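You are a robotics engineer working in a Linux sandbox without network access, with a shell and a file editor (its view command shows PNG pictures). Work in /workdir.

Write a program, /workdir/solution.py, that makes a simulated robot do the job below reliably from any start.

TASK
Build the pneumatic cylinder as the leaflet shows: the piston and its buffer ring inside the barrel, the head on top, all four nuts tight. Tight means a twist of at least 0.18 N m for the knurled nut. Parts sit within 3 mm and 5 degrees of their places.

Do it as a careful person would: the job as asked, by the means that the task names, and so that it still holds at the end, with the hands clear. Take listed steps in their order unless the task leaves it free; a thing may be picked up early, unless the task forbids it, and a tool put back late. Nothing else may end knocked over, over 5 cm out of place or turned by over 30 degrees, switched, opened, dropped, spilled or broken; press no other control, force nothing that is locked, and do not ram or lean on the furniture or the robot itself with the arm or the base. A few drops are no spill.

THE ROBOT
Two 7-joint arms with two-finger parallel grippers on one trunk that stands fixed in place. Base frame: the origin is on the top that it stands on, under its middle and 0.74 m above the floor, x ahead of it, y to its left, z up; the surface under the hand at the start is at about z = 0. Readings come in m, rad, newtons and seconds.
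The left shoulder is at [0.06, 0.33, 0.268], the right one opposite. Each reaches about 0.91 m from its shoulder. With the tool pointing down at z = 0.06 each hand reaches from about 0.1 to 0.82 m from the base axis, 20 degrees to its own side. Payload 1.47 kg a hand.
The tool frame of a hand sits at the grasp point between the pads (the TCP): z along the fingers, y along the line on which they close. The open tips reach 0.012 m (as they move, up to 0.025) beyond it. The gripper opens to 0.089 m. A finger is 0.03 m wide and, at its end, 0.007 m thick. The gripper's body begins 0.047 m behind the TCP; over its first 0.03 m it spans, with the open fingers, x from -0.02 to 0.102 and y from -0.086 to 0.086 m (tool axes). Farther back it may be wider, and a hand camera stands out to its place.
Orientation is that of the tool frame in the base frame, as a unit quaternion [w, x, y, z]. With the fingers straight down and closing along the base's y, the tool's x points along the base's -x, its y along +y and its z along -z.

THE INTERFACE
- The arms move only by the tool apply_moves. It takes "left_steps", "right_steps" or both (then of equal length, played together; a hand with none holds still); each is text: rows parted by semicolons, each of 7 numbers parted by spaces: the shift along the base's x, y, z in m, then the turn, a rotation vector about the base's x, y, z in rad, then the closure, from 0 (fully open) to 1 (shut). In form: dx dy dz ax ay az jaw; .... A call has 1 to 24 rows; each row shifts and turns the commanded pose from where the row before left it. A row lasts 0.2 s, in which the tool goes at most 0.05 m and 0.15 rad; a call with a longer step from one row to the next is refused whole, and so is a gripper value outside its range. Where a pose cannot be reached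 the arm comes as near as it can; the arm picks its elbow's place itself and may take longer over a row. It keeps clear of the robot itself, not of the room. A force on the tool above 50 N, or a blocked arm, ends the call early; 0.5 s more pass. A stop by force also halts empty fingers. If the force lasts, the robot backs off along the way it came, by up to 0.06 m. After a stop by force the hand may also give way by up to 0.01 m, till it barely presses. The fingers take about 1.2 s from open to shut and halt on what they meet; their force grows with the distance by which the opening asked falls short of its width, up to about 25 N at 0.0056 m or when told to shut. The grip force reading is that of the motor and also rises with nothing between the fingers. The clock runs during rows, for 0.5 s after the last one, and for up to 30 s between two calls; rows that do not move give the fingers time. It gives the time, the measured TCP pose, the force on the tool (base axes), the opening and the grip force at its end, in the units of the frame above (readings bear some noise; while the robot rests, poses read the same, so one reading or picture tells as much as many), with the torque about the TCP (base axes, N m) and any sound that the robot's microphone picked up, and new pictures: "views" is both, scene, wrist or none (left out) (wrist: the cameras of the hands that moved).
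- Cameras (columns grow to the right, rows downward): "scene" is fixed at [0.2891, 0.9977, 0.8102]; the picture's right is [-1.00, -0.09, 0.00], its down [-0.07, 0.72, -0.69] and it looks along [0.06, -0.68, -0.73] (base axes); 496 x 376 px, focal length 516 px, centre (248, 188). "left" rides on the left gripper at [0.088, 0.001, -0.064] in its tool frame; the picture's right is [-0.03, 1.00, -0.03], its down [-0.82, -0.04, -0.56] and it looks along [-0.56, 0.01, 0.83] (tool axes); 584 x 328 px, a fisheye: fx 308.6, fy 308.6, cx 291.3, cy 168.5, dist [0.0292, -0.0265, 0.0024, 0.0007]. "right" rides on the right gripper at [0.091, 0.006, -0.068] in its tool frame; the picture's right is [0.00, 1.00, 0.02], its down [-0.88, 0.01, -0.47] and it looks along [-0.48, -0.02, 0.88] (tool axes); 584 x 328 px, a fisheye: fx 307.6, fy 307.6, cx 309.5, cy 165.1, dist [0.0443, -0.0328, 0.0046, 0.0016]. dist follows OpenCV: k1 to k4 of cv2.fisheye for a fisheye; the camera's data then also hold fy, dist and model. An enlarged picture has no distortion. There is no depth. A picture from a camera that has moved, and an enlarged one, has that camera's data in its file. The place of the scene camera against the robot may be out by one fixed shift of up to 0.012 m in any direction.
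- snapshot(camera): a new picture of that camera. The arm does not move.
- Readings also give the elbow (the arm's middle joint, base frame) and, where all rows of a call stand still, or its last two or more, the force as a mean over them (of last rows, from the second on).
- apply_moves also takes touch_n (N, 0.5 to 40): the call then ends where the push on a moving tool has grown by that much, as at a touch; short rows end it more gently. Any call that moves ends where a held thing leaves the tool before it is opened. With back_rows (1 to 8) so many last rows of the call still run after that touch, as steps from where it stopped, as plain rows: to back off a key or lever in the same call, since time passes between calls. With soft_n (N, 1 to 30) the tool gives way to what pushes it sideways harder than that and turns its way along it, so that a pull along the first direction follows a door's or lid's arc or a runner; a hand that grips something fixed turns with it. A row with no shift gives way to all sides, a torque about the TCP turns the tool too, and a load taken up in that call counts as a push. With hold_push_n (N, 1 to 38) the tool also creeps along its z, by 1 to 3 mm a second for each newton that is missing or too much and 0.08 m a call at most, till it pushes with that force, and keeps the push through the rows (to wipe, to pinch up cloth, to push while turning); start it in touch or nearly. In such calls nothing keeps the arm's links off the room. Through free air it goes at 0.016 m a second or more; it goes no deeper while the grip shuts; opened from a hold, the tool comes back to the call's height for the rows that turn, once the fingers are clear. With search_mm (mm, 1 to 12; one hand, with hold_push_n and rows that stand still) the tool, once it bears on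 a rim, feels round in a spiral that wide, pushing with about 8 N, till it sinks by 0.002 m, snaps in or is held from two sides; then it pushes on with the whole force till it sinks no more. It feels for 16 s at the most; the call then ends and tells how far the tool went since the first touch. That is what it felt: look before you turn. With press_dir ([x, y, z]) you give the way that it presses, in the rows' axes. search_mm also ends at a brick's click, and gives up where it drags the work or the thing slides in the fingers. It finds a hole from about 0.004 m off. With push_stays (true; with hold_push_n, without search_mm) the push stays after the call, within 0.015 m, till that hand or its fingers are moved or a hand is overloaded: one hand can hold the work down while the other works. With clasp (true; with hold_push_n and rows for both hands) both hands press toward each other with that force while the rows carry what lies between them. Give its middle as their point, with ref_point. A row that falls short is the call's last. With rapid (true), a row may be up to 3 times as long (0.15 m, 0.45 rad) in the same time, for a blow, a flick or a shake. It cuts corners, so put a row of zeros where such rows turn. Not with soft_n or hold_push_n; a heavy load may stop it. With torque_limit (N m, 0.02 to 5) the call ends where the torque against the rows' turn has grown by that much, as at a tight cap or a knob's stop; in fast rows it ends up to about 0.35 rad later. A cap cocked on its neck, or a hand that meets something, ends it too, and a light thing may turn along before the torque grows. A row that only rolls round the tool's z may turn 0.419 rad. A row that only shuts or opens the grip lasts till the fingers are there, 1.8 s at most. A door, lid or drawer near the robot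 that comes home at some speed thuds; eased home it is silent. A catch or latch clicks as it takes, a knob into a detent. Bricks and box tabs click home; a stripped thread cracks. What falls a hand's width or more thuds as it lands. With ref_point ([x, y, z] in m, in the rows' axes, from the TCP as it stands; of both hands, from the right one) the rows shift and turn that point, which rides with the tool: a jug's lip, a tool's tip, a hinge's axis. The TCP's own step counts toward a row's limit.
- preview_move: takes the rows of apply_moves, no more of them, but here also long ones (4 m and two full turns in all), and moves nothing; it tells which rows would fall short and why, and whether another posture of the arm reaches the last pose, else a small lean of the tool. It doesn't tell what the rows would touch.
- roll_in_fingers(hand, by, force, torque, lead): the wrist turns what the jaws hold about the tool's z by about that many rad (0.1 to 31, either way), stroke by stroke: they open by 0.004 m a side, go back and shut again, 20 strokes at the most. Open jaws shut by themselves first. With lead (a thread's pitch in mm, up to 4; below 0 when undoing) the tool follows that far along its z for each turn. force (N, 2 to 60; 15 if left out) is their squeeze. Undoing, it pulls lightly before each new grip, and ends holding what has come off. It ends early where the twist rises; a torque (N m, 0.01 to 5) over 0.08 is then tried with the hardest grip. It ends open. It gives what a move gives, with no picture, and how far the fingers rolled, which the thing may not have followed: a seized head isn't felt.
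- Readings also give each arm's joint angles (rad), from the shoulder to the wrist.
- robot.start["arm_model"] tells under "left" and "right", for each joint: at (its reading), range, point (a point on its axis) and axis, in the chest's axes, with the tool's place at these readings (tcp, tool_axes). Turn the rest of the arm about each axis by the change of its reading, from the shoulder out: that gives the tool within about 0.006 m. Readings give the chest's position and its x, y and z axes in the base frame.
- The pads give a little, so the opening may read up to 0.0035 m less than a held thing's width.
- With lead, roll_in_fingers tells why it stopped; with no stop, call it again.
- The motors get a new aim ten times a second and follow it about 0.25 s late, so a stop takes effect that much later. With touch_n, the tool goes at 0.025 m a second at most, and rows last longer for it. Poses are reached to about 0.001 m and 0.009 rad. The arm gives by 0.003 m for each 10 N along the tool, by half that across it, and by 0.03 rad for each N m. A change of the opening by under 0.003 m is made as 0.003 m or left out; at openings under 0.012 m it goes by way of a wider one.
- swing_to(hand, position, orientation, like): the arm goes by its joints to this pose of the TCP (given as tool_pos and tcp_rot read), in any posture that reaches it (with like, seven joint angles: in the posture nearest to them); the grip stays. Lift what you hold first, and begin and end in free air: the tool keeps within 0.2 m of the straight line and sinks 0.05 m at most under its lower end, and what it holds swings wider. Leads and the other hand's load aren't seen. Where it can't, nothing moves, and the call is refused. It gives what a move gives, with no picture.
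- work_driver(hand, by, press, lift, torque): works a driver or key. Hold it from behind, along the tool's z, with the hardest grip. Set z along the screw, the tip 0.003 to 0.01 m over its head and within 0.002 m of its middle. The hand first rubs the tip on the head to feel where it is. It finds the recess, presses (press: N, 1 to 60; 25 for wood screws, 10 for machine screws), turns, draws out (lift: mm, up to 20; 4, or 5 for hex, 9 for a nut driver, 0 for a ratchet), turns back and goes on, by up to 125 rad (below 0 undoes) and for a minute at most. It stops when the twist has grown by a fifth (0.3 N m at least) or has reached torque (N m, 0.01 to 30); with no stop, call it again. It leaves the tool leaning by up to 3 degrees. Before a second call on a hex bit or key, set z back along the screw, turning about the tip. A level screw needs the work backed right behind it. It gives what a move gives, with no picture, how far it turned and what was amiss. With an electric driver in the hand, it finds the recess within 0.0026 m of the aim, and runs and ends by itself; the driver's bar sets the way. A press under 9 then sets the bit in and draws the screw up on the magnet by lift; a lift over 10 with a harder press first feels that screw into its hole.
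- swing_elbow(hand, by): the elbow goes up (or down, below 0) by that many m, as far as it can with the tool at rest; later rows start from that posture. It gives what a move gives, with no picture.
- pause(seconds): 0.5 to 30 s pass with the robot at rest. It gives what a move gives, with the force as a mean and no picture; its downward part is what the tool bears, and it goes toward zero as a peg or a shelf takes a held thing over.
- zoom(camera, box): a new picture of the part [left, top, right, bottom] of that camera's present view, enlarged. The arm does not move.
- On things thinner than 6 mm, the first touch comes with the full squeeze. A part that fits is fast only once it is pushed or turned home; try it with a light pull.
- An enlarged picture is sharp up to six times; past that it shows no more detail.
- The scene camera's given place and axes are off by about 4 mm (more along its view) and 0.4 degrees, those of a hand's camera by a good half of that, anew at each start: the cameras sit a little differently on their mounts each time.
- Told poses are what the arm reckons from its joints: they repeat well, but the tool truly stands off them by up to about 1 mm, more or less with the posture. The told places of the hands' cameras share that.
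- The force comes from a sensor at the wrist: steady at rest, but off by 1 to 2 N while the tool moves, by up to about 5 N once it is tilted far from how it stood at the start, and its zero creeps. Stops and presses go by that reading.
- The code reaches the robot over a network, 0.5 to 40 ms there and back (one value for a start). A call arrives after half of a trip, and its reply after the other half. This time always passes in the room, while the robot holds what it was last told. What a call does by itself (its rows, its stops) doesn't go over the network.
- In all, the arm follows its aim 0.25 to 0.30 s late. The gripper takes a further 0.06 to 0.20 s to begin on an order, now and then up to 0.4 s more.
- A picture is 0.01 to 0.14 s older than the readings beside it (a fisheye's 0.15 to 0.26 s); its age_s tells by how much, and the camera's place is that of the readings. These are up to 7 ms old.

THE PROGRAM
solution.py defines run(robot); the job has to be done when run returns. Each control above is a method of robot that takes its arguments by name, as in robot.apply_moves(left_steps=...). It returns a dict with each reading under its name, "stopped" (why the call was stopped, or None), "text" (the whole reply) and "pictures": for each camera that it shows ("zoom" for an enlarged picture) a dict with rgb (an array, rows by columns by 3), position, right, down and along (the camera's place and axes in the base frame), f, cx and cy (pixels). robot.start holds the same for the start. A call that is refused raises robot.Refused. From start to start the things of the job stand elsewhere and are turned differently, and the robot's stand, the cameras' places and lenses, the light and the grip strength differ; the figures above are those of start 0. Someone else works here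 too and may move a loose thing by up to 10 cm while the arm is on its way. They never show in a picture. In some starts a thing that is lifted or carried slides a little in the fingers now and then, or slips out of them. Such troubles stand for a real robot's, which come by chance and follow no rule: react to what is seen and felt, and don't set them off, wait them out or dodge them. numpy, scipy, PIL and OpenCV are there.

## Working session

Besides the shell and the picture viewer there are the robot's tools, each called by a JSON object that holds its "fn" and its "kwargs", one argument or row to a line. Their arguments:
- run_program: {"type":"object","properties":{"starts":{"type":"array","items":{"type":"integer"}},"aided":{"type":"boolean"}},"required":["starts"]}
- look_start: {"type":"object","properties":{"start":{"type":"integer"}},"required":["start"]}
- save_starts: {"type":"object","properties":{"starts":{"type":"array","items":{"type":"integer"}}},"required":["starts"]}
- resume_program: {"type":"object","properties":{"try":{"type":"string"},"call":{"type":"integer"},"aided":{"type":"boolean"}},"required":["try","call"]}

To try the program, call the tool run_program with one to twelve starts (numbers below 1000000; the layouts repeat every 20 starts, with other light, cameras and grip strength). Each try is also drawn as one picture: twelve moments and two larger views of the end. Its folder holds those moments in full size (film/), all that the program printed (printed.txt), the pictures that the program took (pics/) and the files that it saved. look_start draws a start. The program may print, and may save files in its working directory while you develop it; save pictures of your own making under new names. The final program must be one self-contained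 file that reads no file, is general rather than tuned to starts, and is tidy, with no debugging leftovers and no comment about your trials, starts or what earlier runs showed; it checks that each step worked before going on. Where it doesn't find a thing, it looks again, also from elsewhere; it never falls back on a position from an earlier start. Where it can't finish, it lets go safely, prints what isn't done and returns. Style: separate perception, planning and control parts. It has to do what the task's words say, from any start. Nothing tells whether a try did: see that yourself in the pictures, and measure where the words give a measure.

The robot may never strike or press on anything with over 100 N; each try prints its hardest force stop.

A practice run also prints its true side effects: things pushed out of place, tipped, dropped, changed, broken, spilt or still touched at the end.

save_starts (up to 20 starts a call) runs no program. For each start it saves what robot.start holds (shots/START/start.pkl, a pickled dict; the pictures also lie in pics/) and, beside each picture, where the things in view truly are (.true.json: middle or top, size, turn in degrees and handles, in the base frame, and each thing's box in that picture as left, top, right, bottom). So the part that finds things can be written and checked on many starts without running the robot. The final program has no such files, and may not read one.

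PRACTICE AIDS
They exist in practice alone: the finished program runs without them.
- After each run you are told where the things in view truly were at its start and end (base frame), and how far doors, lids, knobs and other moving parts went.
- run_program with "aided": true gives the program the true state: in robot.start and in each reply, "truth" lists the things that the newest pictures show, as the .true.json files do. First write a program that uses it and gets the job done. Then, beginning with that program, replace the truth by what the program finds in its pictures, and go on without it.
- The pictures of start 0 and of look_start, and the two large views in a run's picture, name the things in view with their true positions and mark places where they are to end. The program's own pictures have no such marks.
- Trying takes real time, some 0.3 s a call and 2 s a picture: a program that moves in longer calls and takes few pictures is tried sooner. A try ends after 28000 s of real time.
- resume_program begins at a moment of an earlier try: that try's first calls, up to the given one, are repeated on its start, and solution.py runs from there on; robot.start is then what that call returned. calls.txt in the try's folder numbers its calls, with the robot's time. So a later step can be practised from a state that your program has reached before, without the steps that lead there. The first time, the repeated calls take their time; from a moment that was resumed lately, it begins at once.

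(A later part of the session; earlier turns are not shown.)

View /tmp/m.png

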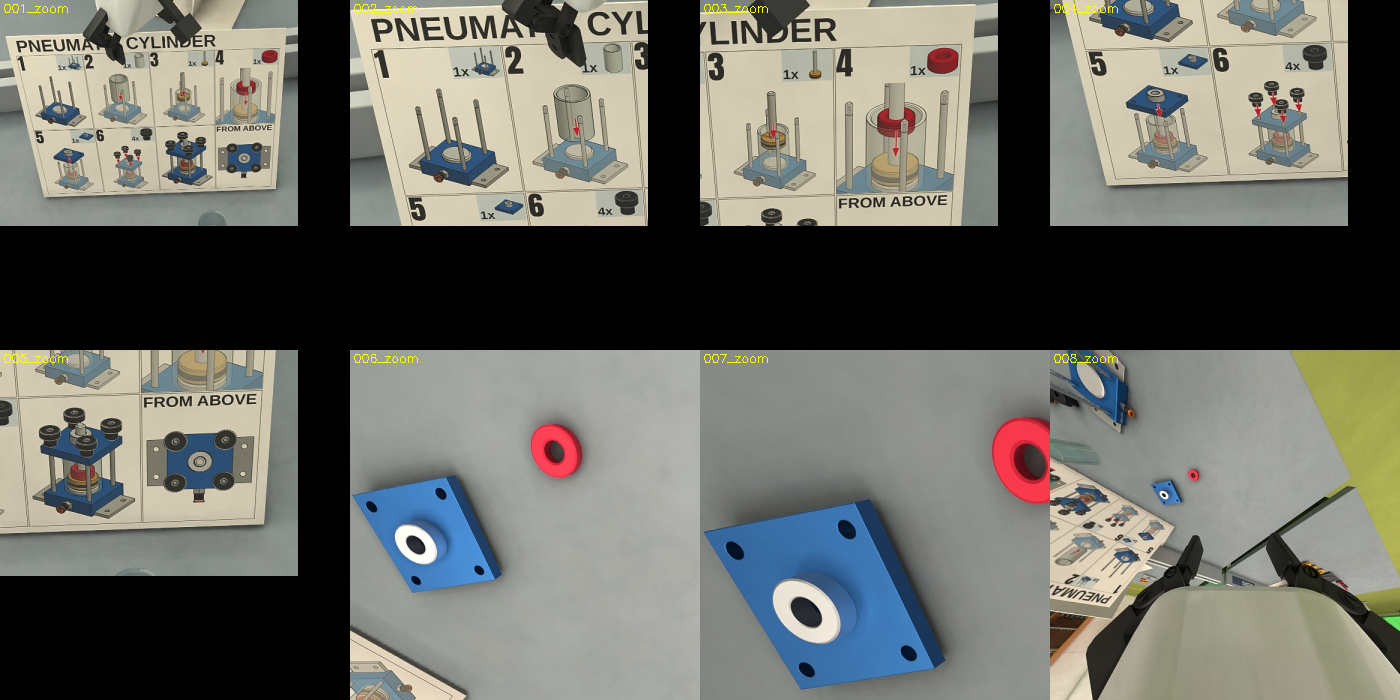

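```bash
cd /workdir && cat dev/p6.py; for r in 009 010 011; do echo == $r; cut -c1-260 runs/${r}_start0/printed.txt | head -40; done
```

```text
def run(robot):
    arms=[(Arm(robot,'left'),1),(Arm(robot,'right'),-1)];pics={}
    for A,s in arms: unwind(A,s)
    for k,(p,h,pitch) in enumerate([((0.42,0.17,0.42),0,0.5),((0.32,0.17,0.42),0,0.15),((0.42,0.50,0.42),0,0.45)]):
        for A,s in arms[::1 if arms[0][0].p[1]<-arms[1][0].p[1] else -1]:
            A.go([p[0],p[1]*s,p[2]],tool(h*s,pitch));print(A.h,A.q,A.last[A.h+'_elbow'],A.last['stopped'],'reach' in A.last['text'])
        r=robot.pause(seconds=0.5)
        for A,s in arms:
            A.upd(r)
            pic=robot.snapshot(camera=A.h)['pictures'][A.h];pics['%s%d'%(A.h,k)]=dict(pic,tp=A.p,tR=A.R,gap=A.gap)
            if k==2:
                for j in(1,-1):
                    pics['%sfinger%d'%(A.h,j)]=dict(A.zoom_at(A.p+A.R@[0.003,j*0.05,0.0],0.026,pic)[0],tp=A.p,tR=A.R,gap=A.gap)
    pics['truth']=robot.start['truth']
    pickle.dump(pics,open('pics.pkl','wb'))
== 009
first 168.3 [0.3685 0.5383 0.145 ] yaw 1.745 j7 -1.988 F [0.2 0.  0.3] T [-0.04  0.05  0.04] 0.0243   
stroke 7.5 174.3 [0.3687 0.5383 0.1439] yaw 1.745 j7 -1.974 F [-0.1  0.3  0.4] T [-0.07  0.04  0.03] 0.0243   
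stroke 11.6 180.4 [0.3683 0.5381 0.1427] yaw 1.745 j7 -1.986 F [-0.6  0.3  0.2] T [0.   0.   0.03] 0.0243   [([0.409, 0.527, 0.053], 110.0), ([0.368, 0.539, 0.115], 10.0)]
stroke 15.8 186.6 [0.3687 0.5389 0.142 ] yaw 1.746 j7 -1.97 F [-0.2  0.5  0.4] T [-0.06  0.02  0.  ] 0.0243   
stroke 19.9 192.6 [0.3684 0.5386 0.1412] yaw 1.739 j7 -1.988 F [-0.4 -0.5  0.5] T [-0.03  0.    0.02] 0.0243   
stroke 24.1 199.7 [0.3686 0.5384 0.1409] yaw 1.748 j7 -1.977 F [0.5 0.3 0.2] T [ 0.   -0.01  0.01] 0.0243   [([0.409, 0.526, 0.053], 110.0), ([0.368, 0.538, 0.113], 17.0)]
stroke 28.2 205.8 [0.3687 0.5384 0.1424] yaw 1.739 j7 -1.983 F [-0.5 -0.6  2.6] T [-0.04  0.11  0.03] 0.0243   
stroke 32.4 212.5 [0.3684 0.5384 0.141 ] yaw 1.745 j7 -1.986 F [-0.9 -0.4  2.4] T [-0.02  0.05 -0.01] 0.024   
stroke 36.5 218.5 [0.3684 0.5389 0.1397] yaw 1.742 j7 -1.977 F [-0.9  3.6  2.2] T [-0.08  0.04  0.03] 0.024   [([0.409, 0.526, 0.053], 109.0), ([0.368, 0.539, 0.111], 24.0)]
stroke 40.7 224.7 [0.3683 0.5381 0.1376] yaw 1.745 j7 -1.986 F [0.1 1.  0.2] T [-0.05  0.03 -0.02] 0.0237   
stroke 44.8 231.0 [0.3684 0.5384 0.137 ] yaw 1.745 j7 -1.979 F [0.7 0.5 0.3] T [-0.04  0.05  0.01] 0.024   
stroke 49.0 235.9 [0.3687 0.5388 0.1366] yaw -1.274 j7 1.199 F [0.3 0.7 0.5] T [-0.04  0.08 -0.01] 0.024 stopped in row 15 (left hand): the torque grew by   [([0.409, 0.526, 0.053], 109.0), ([0.368, 0.539, 0.11], -143.0)]
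open 236.9 [0.3689 0.5388 0.137 ] yaw -1.274 j7 1.197 F [ 0.7 -0.5  1.8] T [-0.12 -0.05 -0.01] 0.0304   
back 240.8 [0.3695 0.5385 0.1397] yaw 1.528 j7 3.061 F [0.  0.5 0.1] T [-0.07  0.01  0.01] 0.0304   [([0.409, 0.526, 0.053], 109.0), ([0.368, 0.539, 0.11], -142.0)]
push 242.1 [0.3686 0.5382 0.1366] yaw 1.528 j7 3.061 F [0.5 0.3 2.8] T [-0.04  0.03  0.  ] 0.024   
tight 243.7 [0.3685 0.5387 0.1365] yaw 1.148 j7 2.7 F [0.3 2.9 2.8] T [-0.01  0.07  0.03] 0.024   [([0.409, 0.526, 0.053], 109.0), ([0.368, 0.539, 0.11], -162.0)]
tight 245.3 [0.3685 0.5385 0.1365] yaw 0.773 j7 2.347 F [0.6 3.3 3.2] T [-0.01  0.04  0.06] 0.024   [([0.409, 0.526, 0.053], 109.0), ([0.368, 0.539, 0.11], 177.0)]
tight 246.8 [0.3688 0.5385 0.1365] yaw 0.389 j7 1.965 F [1.1 3.7 2.7] T [-0.1  -0.15  0.17] 0.0237   [([0.409, 0.525, 0.053], 108.0), ([0.369, 0.539, 0.11], 157.0)]
tight 248.4 [0.369  0.5386 0.1364] yaw 0.010 j7 1.593 F [0.4 3.2 2.9] T [-0.01  0.03  0.07] 0.0237   [([0.409, 0.525, 0.053], 107.0), ([0.369, 0.539, 0.11], 136.0)]
tight 250.0 [0.369  0.5382 0.1364] yaw -0.374 j7 1.213 F [0.  0.4 3.5] T [-0.03 -0.04  0.08] 0.024   [([0.408, 0.522, 0.053], 104.0), ([0.369, 0.539, 0.11], 115.0)]
tight 251.6 [0.3689 0.5385 0.1363] yaw -0.756 j7 0.84 F [-0.2  0.9  3.4] T [-0.03  0.06  0.08] 0.024   [([0.403, 0.513, 0.052], 90.0), ([0.369, 0.539, 0.11], 94.0)]
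tight 253.2 [0.3689 0.5386 0.1363] yaw -1.132 j7 0.469 F [0.6 3.5 2.9] T [-0.01  0.07  0.07] 0.024   [([0.394, 0.504, 0.053], 73.0), ([0.369, 0.539, 0.11], 72.0)]
tight 254.8 [0.3691 0.5382 0.1365] yaw -1.518 j7 0.094 F [ 0.3 -0.1  3.7] T [-0.01  0.06  0.08] 0.024   [([0.382, 0.498, 0.053], 54.0), ([0.369, 0.538, 0.109], 50.0)]
tight 256.3 [0.3694 0.5384 0.1364] yaw -1.896 j7 -0.271 F [-0.2  1.3  3.6] T [-0.02  0.02  0.08] 0.024   [([0.369, 0.496, 0.052], 36.0), ([0.369, 0.539, 0.109], 29.0)]
tight 257.9 [0.3683 0.5386 0.1361] yaw -2.274 j7 -0.639 F [0.3 1.2 3.2] T [-0.02  0.05  0.08] 0.024   [([0.354, 0.498, 0.052], 17.0), ([0.368, 0.539, 0.109], 7.0)]
tight 260.3 [0.3687 0.5386 0.1361] yaw -2.651 j7 -1.002 F [-0.3 -0.6  2.7] T [-0.07  0.06  0.04] 0.024   [([0.342, 0.505, 0.053], -1.0), ([0.368, 0.539, 0.109], -14.0)]
tight 261.9 [0.3686 0.5393 0.1362] yaw -3.031 j7 -1.368 F [0.6 1.8 2.8] T [-0.04  0.02  0.08] 0.024   [([0.332, 0.517, 0.052], -21.0), ([0.368, 0.54, 0.109], -36.0)]
tight 263.4 [0.3691 0.5389 0.1361] yaw 2.865 j7 -1.731 F [ 0.3 -0.4  3. ] T [-0.04  0.01  0.1 ] 0.024   [([0.327, 0.53, 0.053], -40.0), ([0.368, 0.539, 0.109], -58.0)]
unpush 264.2 [0.3675 0.5385 0.1365] yaw 2.867 j7 -1.731 F [ 0.3  0.4 -6.4] T [ 0.02 -0.03 -0.01] 0.024   
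open 265.8 [0.3678 0.5387 0.1363] yaw 2.869 j7 -1.728 F [0.2 0.2 0. ] T [-0.02  0.03  0.01] 0.0301   [([0.326, 0.53, 0.053], -40.0), ([0.367, 0.539, 0.109], -58.0)]
== 010
back 239.4 [0.3681 0.539  0.1408] yaw -0.070 F [ 0.2 -0.6  0.6] T [-0.02  0.03 -0.01] 0.024  [] [([0.409, 0.526, 0.053], 109.0), ([0.368, 0.539, 0.11], -142.0)]
push 241.0 [0.3682 0.5391 0.1407] yaw -0.072 F [-5.4 -4.1 13.5] T [-0.18  0.11 -0.03] 0.024  [] 
tight 242.6 [0.369  0.5397 0.1404] yaw -0.448 F [-5.2 -2.  12.9] T [-0.1   0.17  0.04] 0.024  [] [([0.409, 0.526, 0.052], 109.0), ([0.369, 0.54, 0.11], -162.0)]
tight 244.2 [0.3691 0.5397 0.1401] yaw -0.830 F [-2.2 -1.   9.5] T [-0.13  0.12  0.05] 0.0237  [] [([0.409, 0.526, 0.052], 109.0), ([0.369, 0.54, 0.11], 177.0)]
tight 245.8 [0.3691 0.5398 0.1399] yaw -1.210 F [-2.4 -0.9  9.5] T [-0.14  0.12  0.06] 0.0237  [] [([0.409, 0.526, 0.052], 109.0), ([0.369, 0.54, 0.11], 156.0)]
tight 247.3 [0.3692 0.5396 0.1397] yaw -1.588 F [-2.  -1.3  9.1] T [-0.09  0.06  0.08] 0.024  [] [([0.409, 0.526, 0.052], 109.0), ([0.369, 0.54, 0.11], 135.0)]
tight 248.9 [0.3696 0.5399 0.1394] yaw -1.969 F [-1.7  0.   8.5] T [-0.08  0.02  0.08] 0.024  [] [([0.41, 0.526, 0.052], 108.0), ([0.369, 0.54, 0.11], 115.0)]
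tight 250.5 [0.3696 0.5405 0.1388] yaw -2.349 F [0.7 2.1 5.6] T [0.05 0.09 0.07] 0.024  [] [([0.408, 0.523, 0.052], 102.0), ([0.369, 0.541, 0.109], 95.0)]
tight 252.1 [0.3693 0.5405 0.1386] yaw -2.731 F [-0.7  0.7  6.8] T [-0.04  0.04  0.09] 0.0243  [] [([0.402, 0.513, 0.052], 86.0), ([0.369, 0.541, 0.109], 75.0)]
tight 253.7 [0.369  0.54   0.1384] yaw -3.108 F [-2.9  0.   7.9] T [-0.08  0.07  0.09] 0.0243  [] [([0.392, 0.504, 0.052], 70.0), ([0.369, 0.54, 0.109], 55.0)]
tight 255.3 [0.3701 0.5398 0.1376] yaw 2.794 F [1.8 0.3 4.8] T [-0.08  0.04  0.08] 0.024  [] [([0.392, 0.504, 0.053], 70.0), ([0.369, 0.54, 0.109], 54.0)]
tight 256.8 [0.3689 0.5397 0.1376] yaw 2.416 F [-0.1  1.4  5.2] T [-0.15 -0.01  0.15] 0.0237  [] [([0.378, 0.499, 0.052], 51.0), ([0.368, 0.54, 0.109], 33.0)]
tight 258.4 [0.3692 0.5394 0.1376] yaw 2.033 F [0.3 1.5 5.6] T [-0.11  0.1   0.21] 0.0237  [] [([0.364, 0.498, 0.052], 31.0), ([0.368, 0.54, 0.109], 12.0)]
tight 260.0 [0.3693 0.5397 0.1375] yaw 1.654 F [0.6 1.  5.7] T [0.01 0.07 0.09] 0.024  [] [([0.353, 0.501, 0.052], 15.0), ([0.369, 0.541, 0.109], -8.0)]
tight 261.6 [0.369  0.5402 0.1373] yaw 1.270 F [-0.3  1.4  5.9] T [-0.01  0.09  0.1 ] 0.024  [] [([0.341, 0.509, 0.052], -3.0), ([0.369, 0.542, 0.109], -29.0)]
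unpush 262.4 [0.368  0.5393 0.1374] yaw 1.267 F [ 1.3  1.4 -0.1] T [0.02 0.   0.  ] 0.024  [] 
open 263.3 [0.368  0.539  0.1384] yaw 1.267 F [0.3 0.3 0.2] T [-0.05  0.05  0.01] 0.0301  [] [([0.34, 0.508, 0.053], -4.0), ([0.368, 0.54, 0.109], -29.0)]
== 011
back 241.0 [0.3689 0.5388 0.1422] yaw -0.074 F [-0.1 -0.6  0.6] T 0.01  [] [(0.053, 109.0), (0.11, -141.0)]
lim 0.1 0 244.5 [0.3688 0.5387 0.1421] yaw -0.947 F [0.4 0.  0.4] T -0.04 stopped in row 12 (left hand): the torque grew by the amount [] [(0.053, 109.0), (0.11, 169.0)]
   re [0.3689 0.5385 0.1417] [0.1 0.9 0.1] [-0.05  0.04  0.01]
lim 0.14 0 250.2 [0.3687 0.5386 0.1416] yaw -0.237 F [0.2 0.  0.4] T -0.04 stopped in row 3 (left hand): the torque grew by the amount  [] [(0.053, 109.0), (0.11, 161.0)]
   re [0.3691 0.5383 0.1424] [0.  0.3 0.2] [-0.02  0.04  0.01]
lim 0.18 0 258.5 [0.3692 0.5384 0.1423] yaw -1.054 F [2.1 0.8 0.1] T 0.08  [] [(0.053, 91.0), (0.11, 107.0)]
   re [0.3686 0.5384 0.1426] [-0.8 -0.7  2.7] [-0.01  0.04  0.05]
lim 0.18 15 268.1 [0.3699 0.5391 0.1357] yaw -0.758 F [-0.8 -0.5  1.3] T -0.01 stopped in row 9 (left hand): the torque grew by the amount  [] [(0.053, 90.0), (0.11, 95.0)]
   off [0.37   0.5402 0.1402] [ 0.3 -0.3 -0.7]
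   re [0.3708 0.5402 0.1425] [-0.6  2.6  0.7] [0.02 0.01 0.03]
lim 0.22 15 278.4 [0.3714 0.5398 0.1384] yaw -0.456 F [-1.9 -0.4  0.4] T -0.01 stopped in row 6 (left hand): the torque grew by the amount  [] [(0.052, 89.0), (0.109, 84.0)]
   off [0.3727 0.5393 0.1408] [ 0.7 -0.1 -4.7]
   re [0.3724 0.5403 0.1436] [-0.4  0.  -0.2] [ 0.02  0.04 -0.01]
lim 0.26 15 289.3 [0.3734 0.5411 0.1357] yaw -0.874 F [-1.1 -0.3  0.1] T -0.01 stopped in row 10 (left hand): the torque grew by the amount [] [(0.053, 81.0), (0.109, 60.0)]
   off [0.3743 0.5412 0.1403] [ 0.1  0.1 -0.6]
   re [0.3736 0.5419 0.1427] [-0.4  2.9  0.5] [-0.01  0.01  0.02]
lim 0.3 15 301.4 [0.3753 0.5424 0.1335] yaw -1.111 F [-1.6 -0.9 10.6] T 0.15  [] [(0.052, 77.0), (0.109, 46.0)]
   off [0.3752 0.5423 0.1335] [0.6 2.2 3.5]
   re [0.3739 0.5418 0.1421] [-1.3  2.5  0.9] [0.   0.02 0.01]
lim 0.3 25 309.3 [0.3787 0.5423 0.1378] yaw -0.399 F [-2.5  0.1  2.1] T -0.02 stopped in row 4 (left hand): the torque grew by the amount  [] [(0.053, 83.0), (0.109, 52.0)]
   off [0.3793 0.5414 0.1418] [ 0.4  0.  -6.8]
   re [0.3794 0.5427 0.1446] [-1.6  0.6  0.1] [-0.05  0.05 -0.01]
lim 0.36 25 318.8 [0.3842 0.5447 0.1377] yaw -0.553 F [-2.1 -0.4  1.7] T 0.02 stopped in row 6 (left hand): the torque grew by the amount  [] [(0.053, 76.0), (0.109, 45.0)]
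   off [0.3842 0.5441 0.142 ] [ 0.3 -0.5 -0.9]
   re [0.3854 0.5453 0.1424] [0.4 2.8 0.6] [-0.01  0.03  0.02]
lim 0.45 25 328.4 [0.3901 0.5467 0.1373] yaw -0.734 F [-2.3  0.3  1.3] T 0.0 stopped in row 9 (left hand): the torque grew by the amount  [] [(0.053, 70.0), (0.109, 36.0)]
   off [0.3908 0.5459 0.1411] [-0.1 -0.5 -6.9]
   re [0.3912 0.5466 0.1463] [ 0.5 -1.   3.3] [-0.09  0.05  0.01]
open 335.4 [0.3909 0.5476 0.1448] yaw -0.110 F [-0.6  2.1  0.6] T 0.01  [] [(0.053, 68.0), (0.109, 35.0)]
```

```bash
cd /workdir && sed -n '/^def run/,$p' runs/006_start0/solution.py; cut -c1-330 runs/006_start0/printed.txt | head -40
```

```text
def run(robot):
    L=Arm(robot,'left');Rr=Arm(robot,'right');pics={}
    Rr.go([0.25,-0.45,0.35],down(-0.9))
    B=np.array([.4013,.5234]);by=np.radians(110.15);yaw=by-np.pi
    def shot(n,X,rad):
        z,p=L.zoom_at(X,rad);pics[n]=dict(z,tp=L.p,tR=L.R,gap=L.gap);pics[n+'_full']=p
    def pick(xy,top,depth,w,yw):
        L.go([L.p[0],L.p[1],0.2]);L.go([*xy,0.2],down(yw),jaw=max(0,1-(w*S+0.02)/0.089))
        z=(top-depth)*S+tip(w*S)
        fine(L,[*xy,z],down(yw));L.grip(1);L.show('grip')
        L.go([*xy,z+0.15]);L.upd(robot.pause(seconds=0.5));L.show('lift')
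        return z
    def place(n,xy,z0,zent,zseat,w,press=8):
        L.go([*xy,L.p[2]],down(yaw))
        fine(L,[*xy,z0+(zent+25)*S],down(yaw));shot(n+'_hi',L.p+[0,0,-0.05],0.07)
        fine(L,[*xy,z0+(zent+5)*S],down(yaw));shot(n+'_lo',L.p+[0,0,-0.04],0.06)
        L.go([*xy,z0+(zseat-2)*S],step=0.004,touch_n=press);L.show('down')
        print('   vs seat',np.round((L.p-[*xy,z0+zseat*S])*1e3,1))
    def release(w):
        L.open_to(w*S+0.008);L.show('open');L.go([L.p[0],L.p[1],0.2])
    z=pick([.5806,.5626],70,24,48,yaw);place('barrel',B,z,28,22,48);release(48)
    z=pick([.32006,.137],104,28,12,yaw);place('piston',B,z,92,28,12);release(12)
    z=pick([.3312,.24875],14,9,30,yaw);place('ring',B,z,132,92,30);release(30)
    z=pick([.4982,.4044],31,12,28,np.radians(-58.02));place('head',B,z,132,87,28);release(28)
    L.view([*B,0.07],0.22,yaw);robot.pause(seconds=0.5);shot('headon',[*B,0.07],0.08)
    z=pick([.32,.33385],25,8.5,26,yaw)
    rod=B+(Rz(by)@[27*S,27*S,0])[:2]
    place('nut',rod,z,111.3,104,26,press=3)
    shot('nut_on',L.p+[0,0,-0.03],0.035)
    for i in range(3):
        r=L.upd(robot.roll_in_fingers(hand='left',by=31,force=15,torque=0.25,lead=1.0));L.show('roll')
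        print(L.q)
        robot.pause(seconds=0.5);shot('nut_r%d'%i,L.p+[0,0,-0.03],0.035)
        if 'twist' in r['text'] or r['stopped']: break
    L.go([L.p[0],L.p[1],0.2])
    L.view([*B,0.07],0.22,yaw);robot.pause(seconds=0.5);shot('nuton',[*B,0.07],0.08)
    pickle.dump(pics,open('pics.pkl','wb'))
   fine [0.7 0.6 0.6] [ 0.  0. -2.]
   fine [-0.3 -0.5 -0.2] [ 0.  0. -2.]
   fine [-0.4  0.5  0.8] [0. 0. 6.]
   fine [ 0.8 -0.5 -0.1] [ 0.  0. -4.]
   fine [-0.6  0.5 -0.4] [ 0.  0. -4.]
grip t 19.0 p [0.5812 0.5622 0.0672] rv [ 0.     0.    -1.218] F [0.  0.1 0.4] T [-0.03  0.02  0.  ] gap 0.0451 24.9 None []
lift t 21.5 p [0.5804 0.5629 0.2165] rv [ 0.    0.   -1.22] F [ 0.1  0.1 -0.3] T [-0.01  0.01  0.  ] gap 0.0451 24.1 None []
   fine [ 0.1  0.1 -0.6] [0. 0. 1.]
   fine [ 0.1  0.5 -0.4] [0. 0. 1.]
   fine [ 0.1 -0.4 -0.1] [0. 0. 1.]
   fine [ 0.1 -0.4 -0.1] [0. 0. 1.]
   fine [0.2 0.6 1. ] [0. 0. 1.]
   fine [ 0.2 -0.3 -0.7] [0. 0. 1.]
down t 36.0 p [0.4018 0.5234 0.0878] rv [ 0.    0.   -1.22] F [ 0.  -0.1  0.9] T [-0.01  0.03  0.  ] gap 0.0451 24.7 stopped in row 4 (left hand): the force on the tool changed by as much as was asked; the commanded pose now lies on the row's line, as far along as the tool got ["stopped in row 4 (left hand): the force on the too
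   vs seat [0.5 0.  0.2]
open t 37.2 p [0.4018 0.5234 0.0877] rv [ 0.    0.   -1.22] F [0.1 0.  0.6] T [0.   0.01 0.  ] gap 0.0531 0.1 None []
   fine [-0.2 -0.2  0.5] [-4.  5. -7.]
grip t 46.9 p [0.3203 0.1364 0.0963] rv [ 0.006  0.    -1.213] F [0.  0.9 0.7] T [0.   0.08 0.01] gap 0.0112 25.2 None []
lift t 49.2 p [0.3196 0.1367 0.247 ] rv [ 0.006 -0.002 -1.213] F [ 0.2 -0.1 -1.8] T [0.01 0.04 0.  ] gap 0.0112 24.5 None []
   fine [ 0.1 -0.9 -0.2] [ 2. -1.  3.]
   fine [0.1 0.  0.1] [ 2. -1. -4.]
   fine [ 0.3 -0.1 -0.1] [-5.  6.  3.]
down t 62.7 p [0.4018 0.5242 0.1235] rv [ 0.004  0.002 -1.22 ] F [-1.5 -0.1  3.9] T [-0.05  0.15  0.  ] gap 0.0112 24.7 None []
   vs seat [0.5 0.8 0.3]
open t 64.1 p [0.4018 0.5241 0.1233] rv [ 0.004  0.    -1.223] F [0.  0.4 0.2] T [-0.05  0.01  0.  ] gap 0.0195 0.0 None []
   fine [-1.   0.3 -0.5] [-1. -2. -7.]
   fine [0.3 0.3 0.6] [-1. -2.  3.]
   fine [-0.7 -0.3 -0.3] [ 8. -3.  3.]
   fine [ 0.4 -0.  -0.3] [-1.  6. -7.]
   fine [ 0.2 -0.2  0.8] [ 2. -1.  3.]
grip t 79.8 p [0.331  0.2489 0.0288] rv [ 0.     0.002 -1.223] F [0.2 0.2 0.4] T [-0.02  0.04  0.01] gap 0.0285 24.4 None []
lift t 82.1 p [0.3311 0.2493 0.1796] rv [ 0.     0.002 -1.223] F [-0.1  0.   0.2] T [ 0.   -0.01  0.  ] gap 0.0285 24.9 None []
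   fine [-0.5 -1.6  1. ] [-1. -2. -7.]
   fine [ 0.5  0.4 -0.3] [-1. -2.  3.]
   fine [-0.1  0.2 -0.4] [6. 8. 3.]
   fine [ 0.  -0.2  0.3] [-1. -2. -7.]
down t 96.0 p [0.4014 0.5237 0.1141] rv [ 0.     0.002 -1.213] F [-0.1 -0.2  0.3] T [ 0.03 -0.01  0.  ] gap 0.0285 25.2 None []
   vs seat [ 0.1  0.3 -2.4]
open t 97.1 p [0.4014 0.5238 0.1149] rv [ 0.     0.002 -1.213] F [-0.1  0.2  0.2] T [-0.03  0.    0.  ] gap 0.0365 0.0 None []
   fine [ 0.   0.6 -0.2] [ 1. -7.  2.]
```

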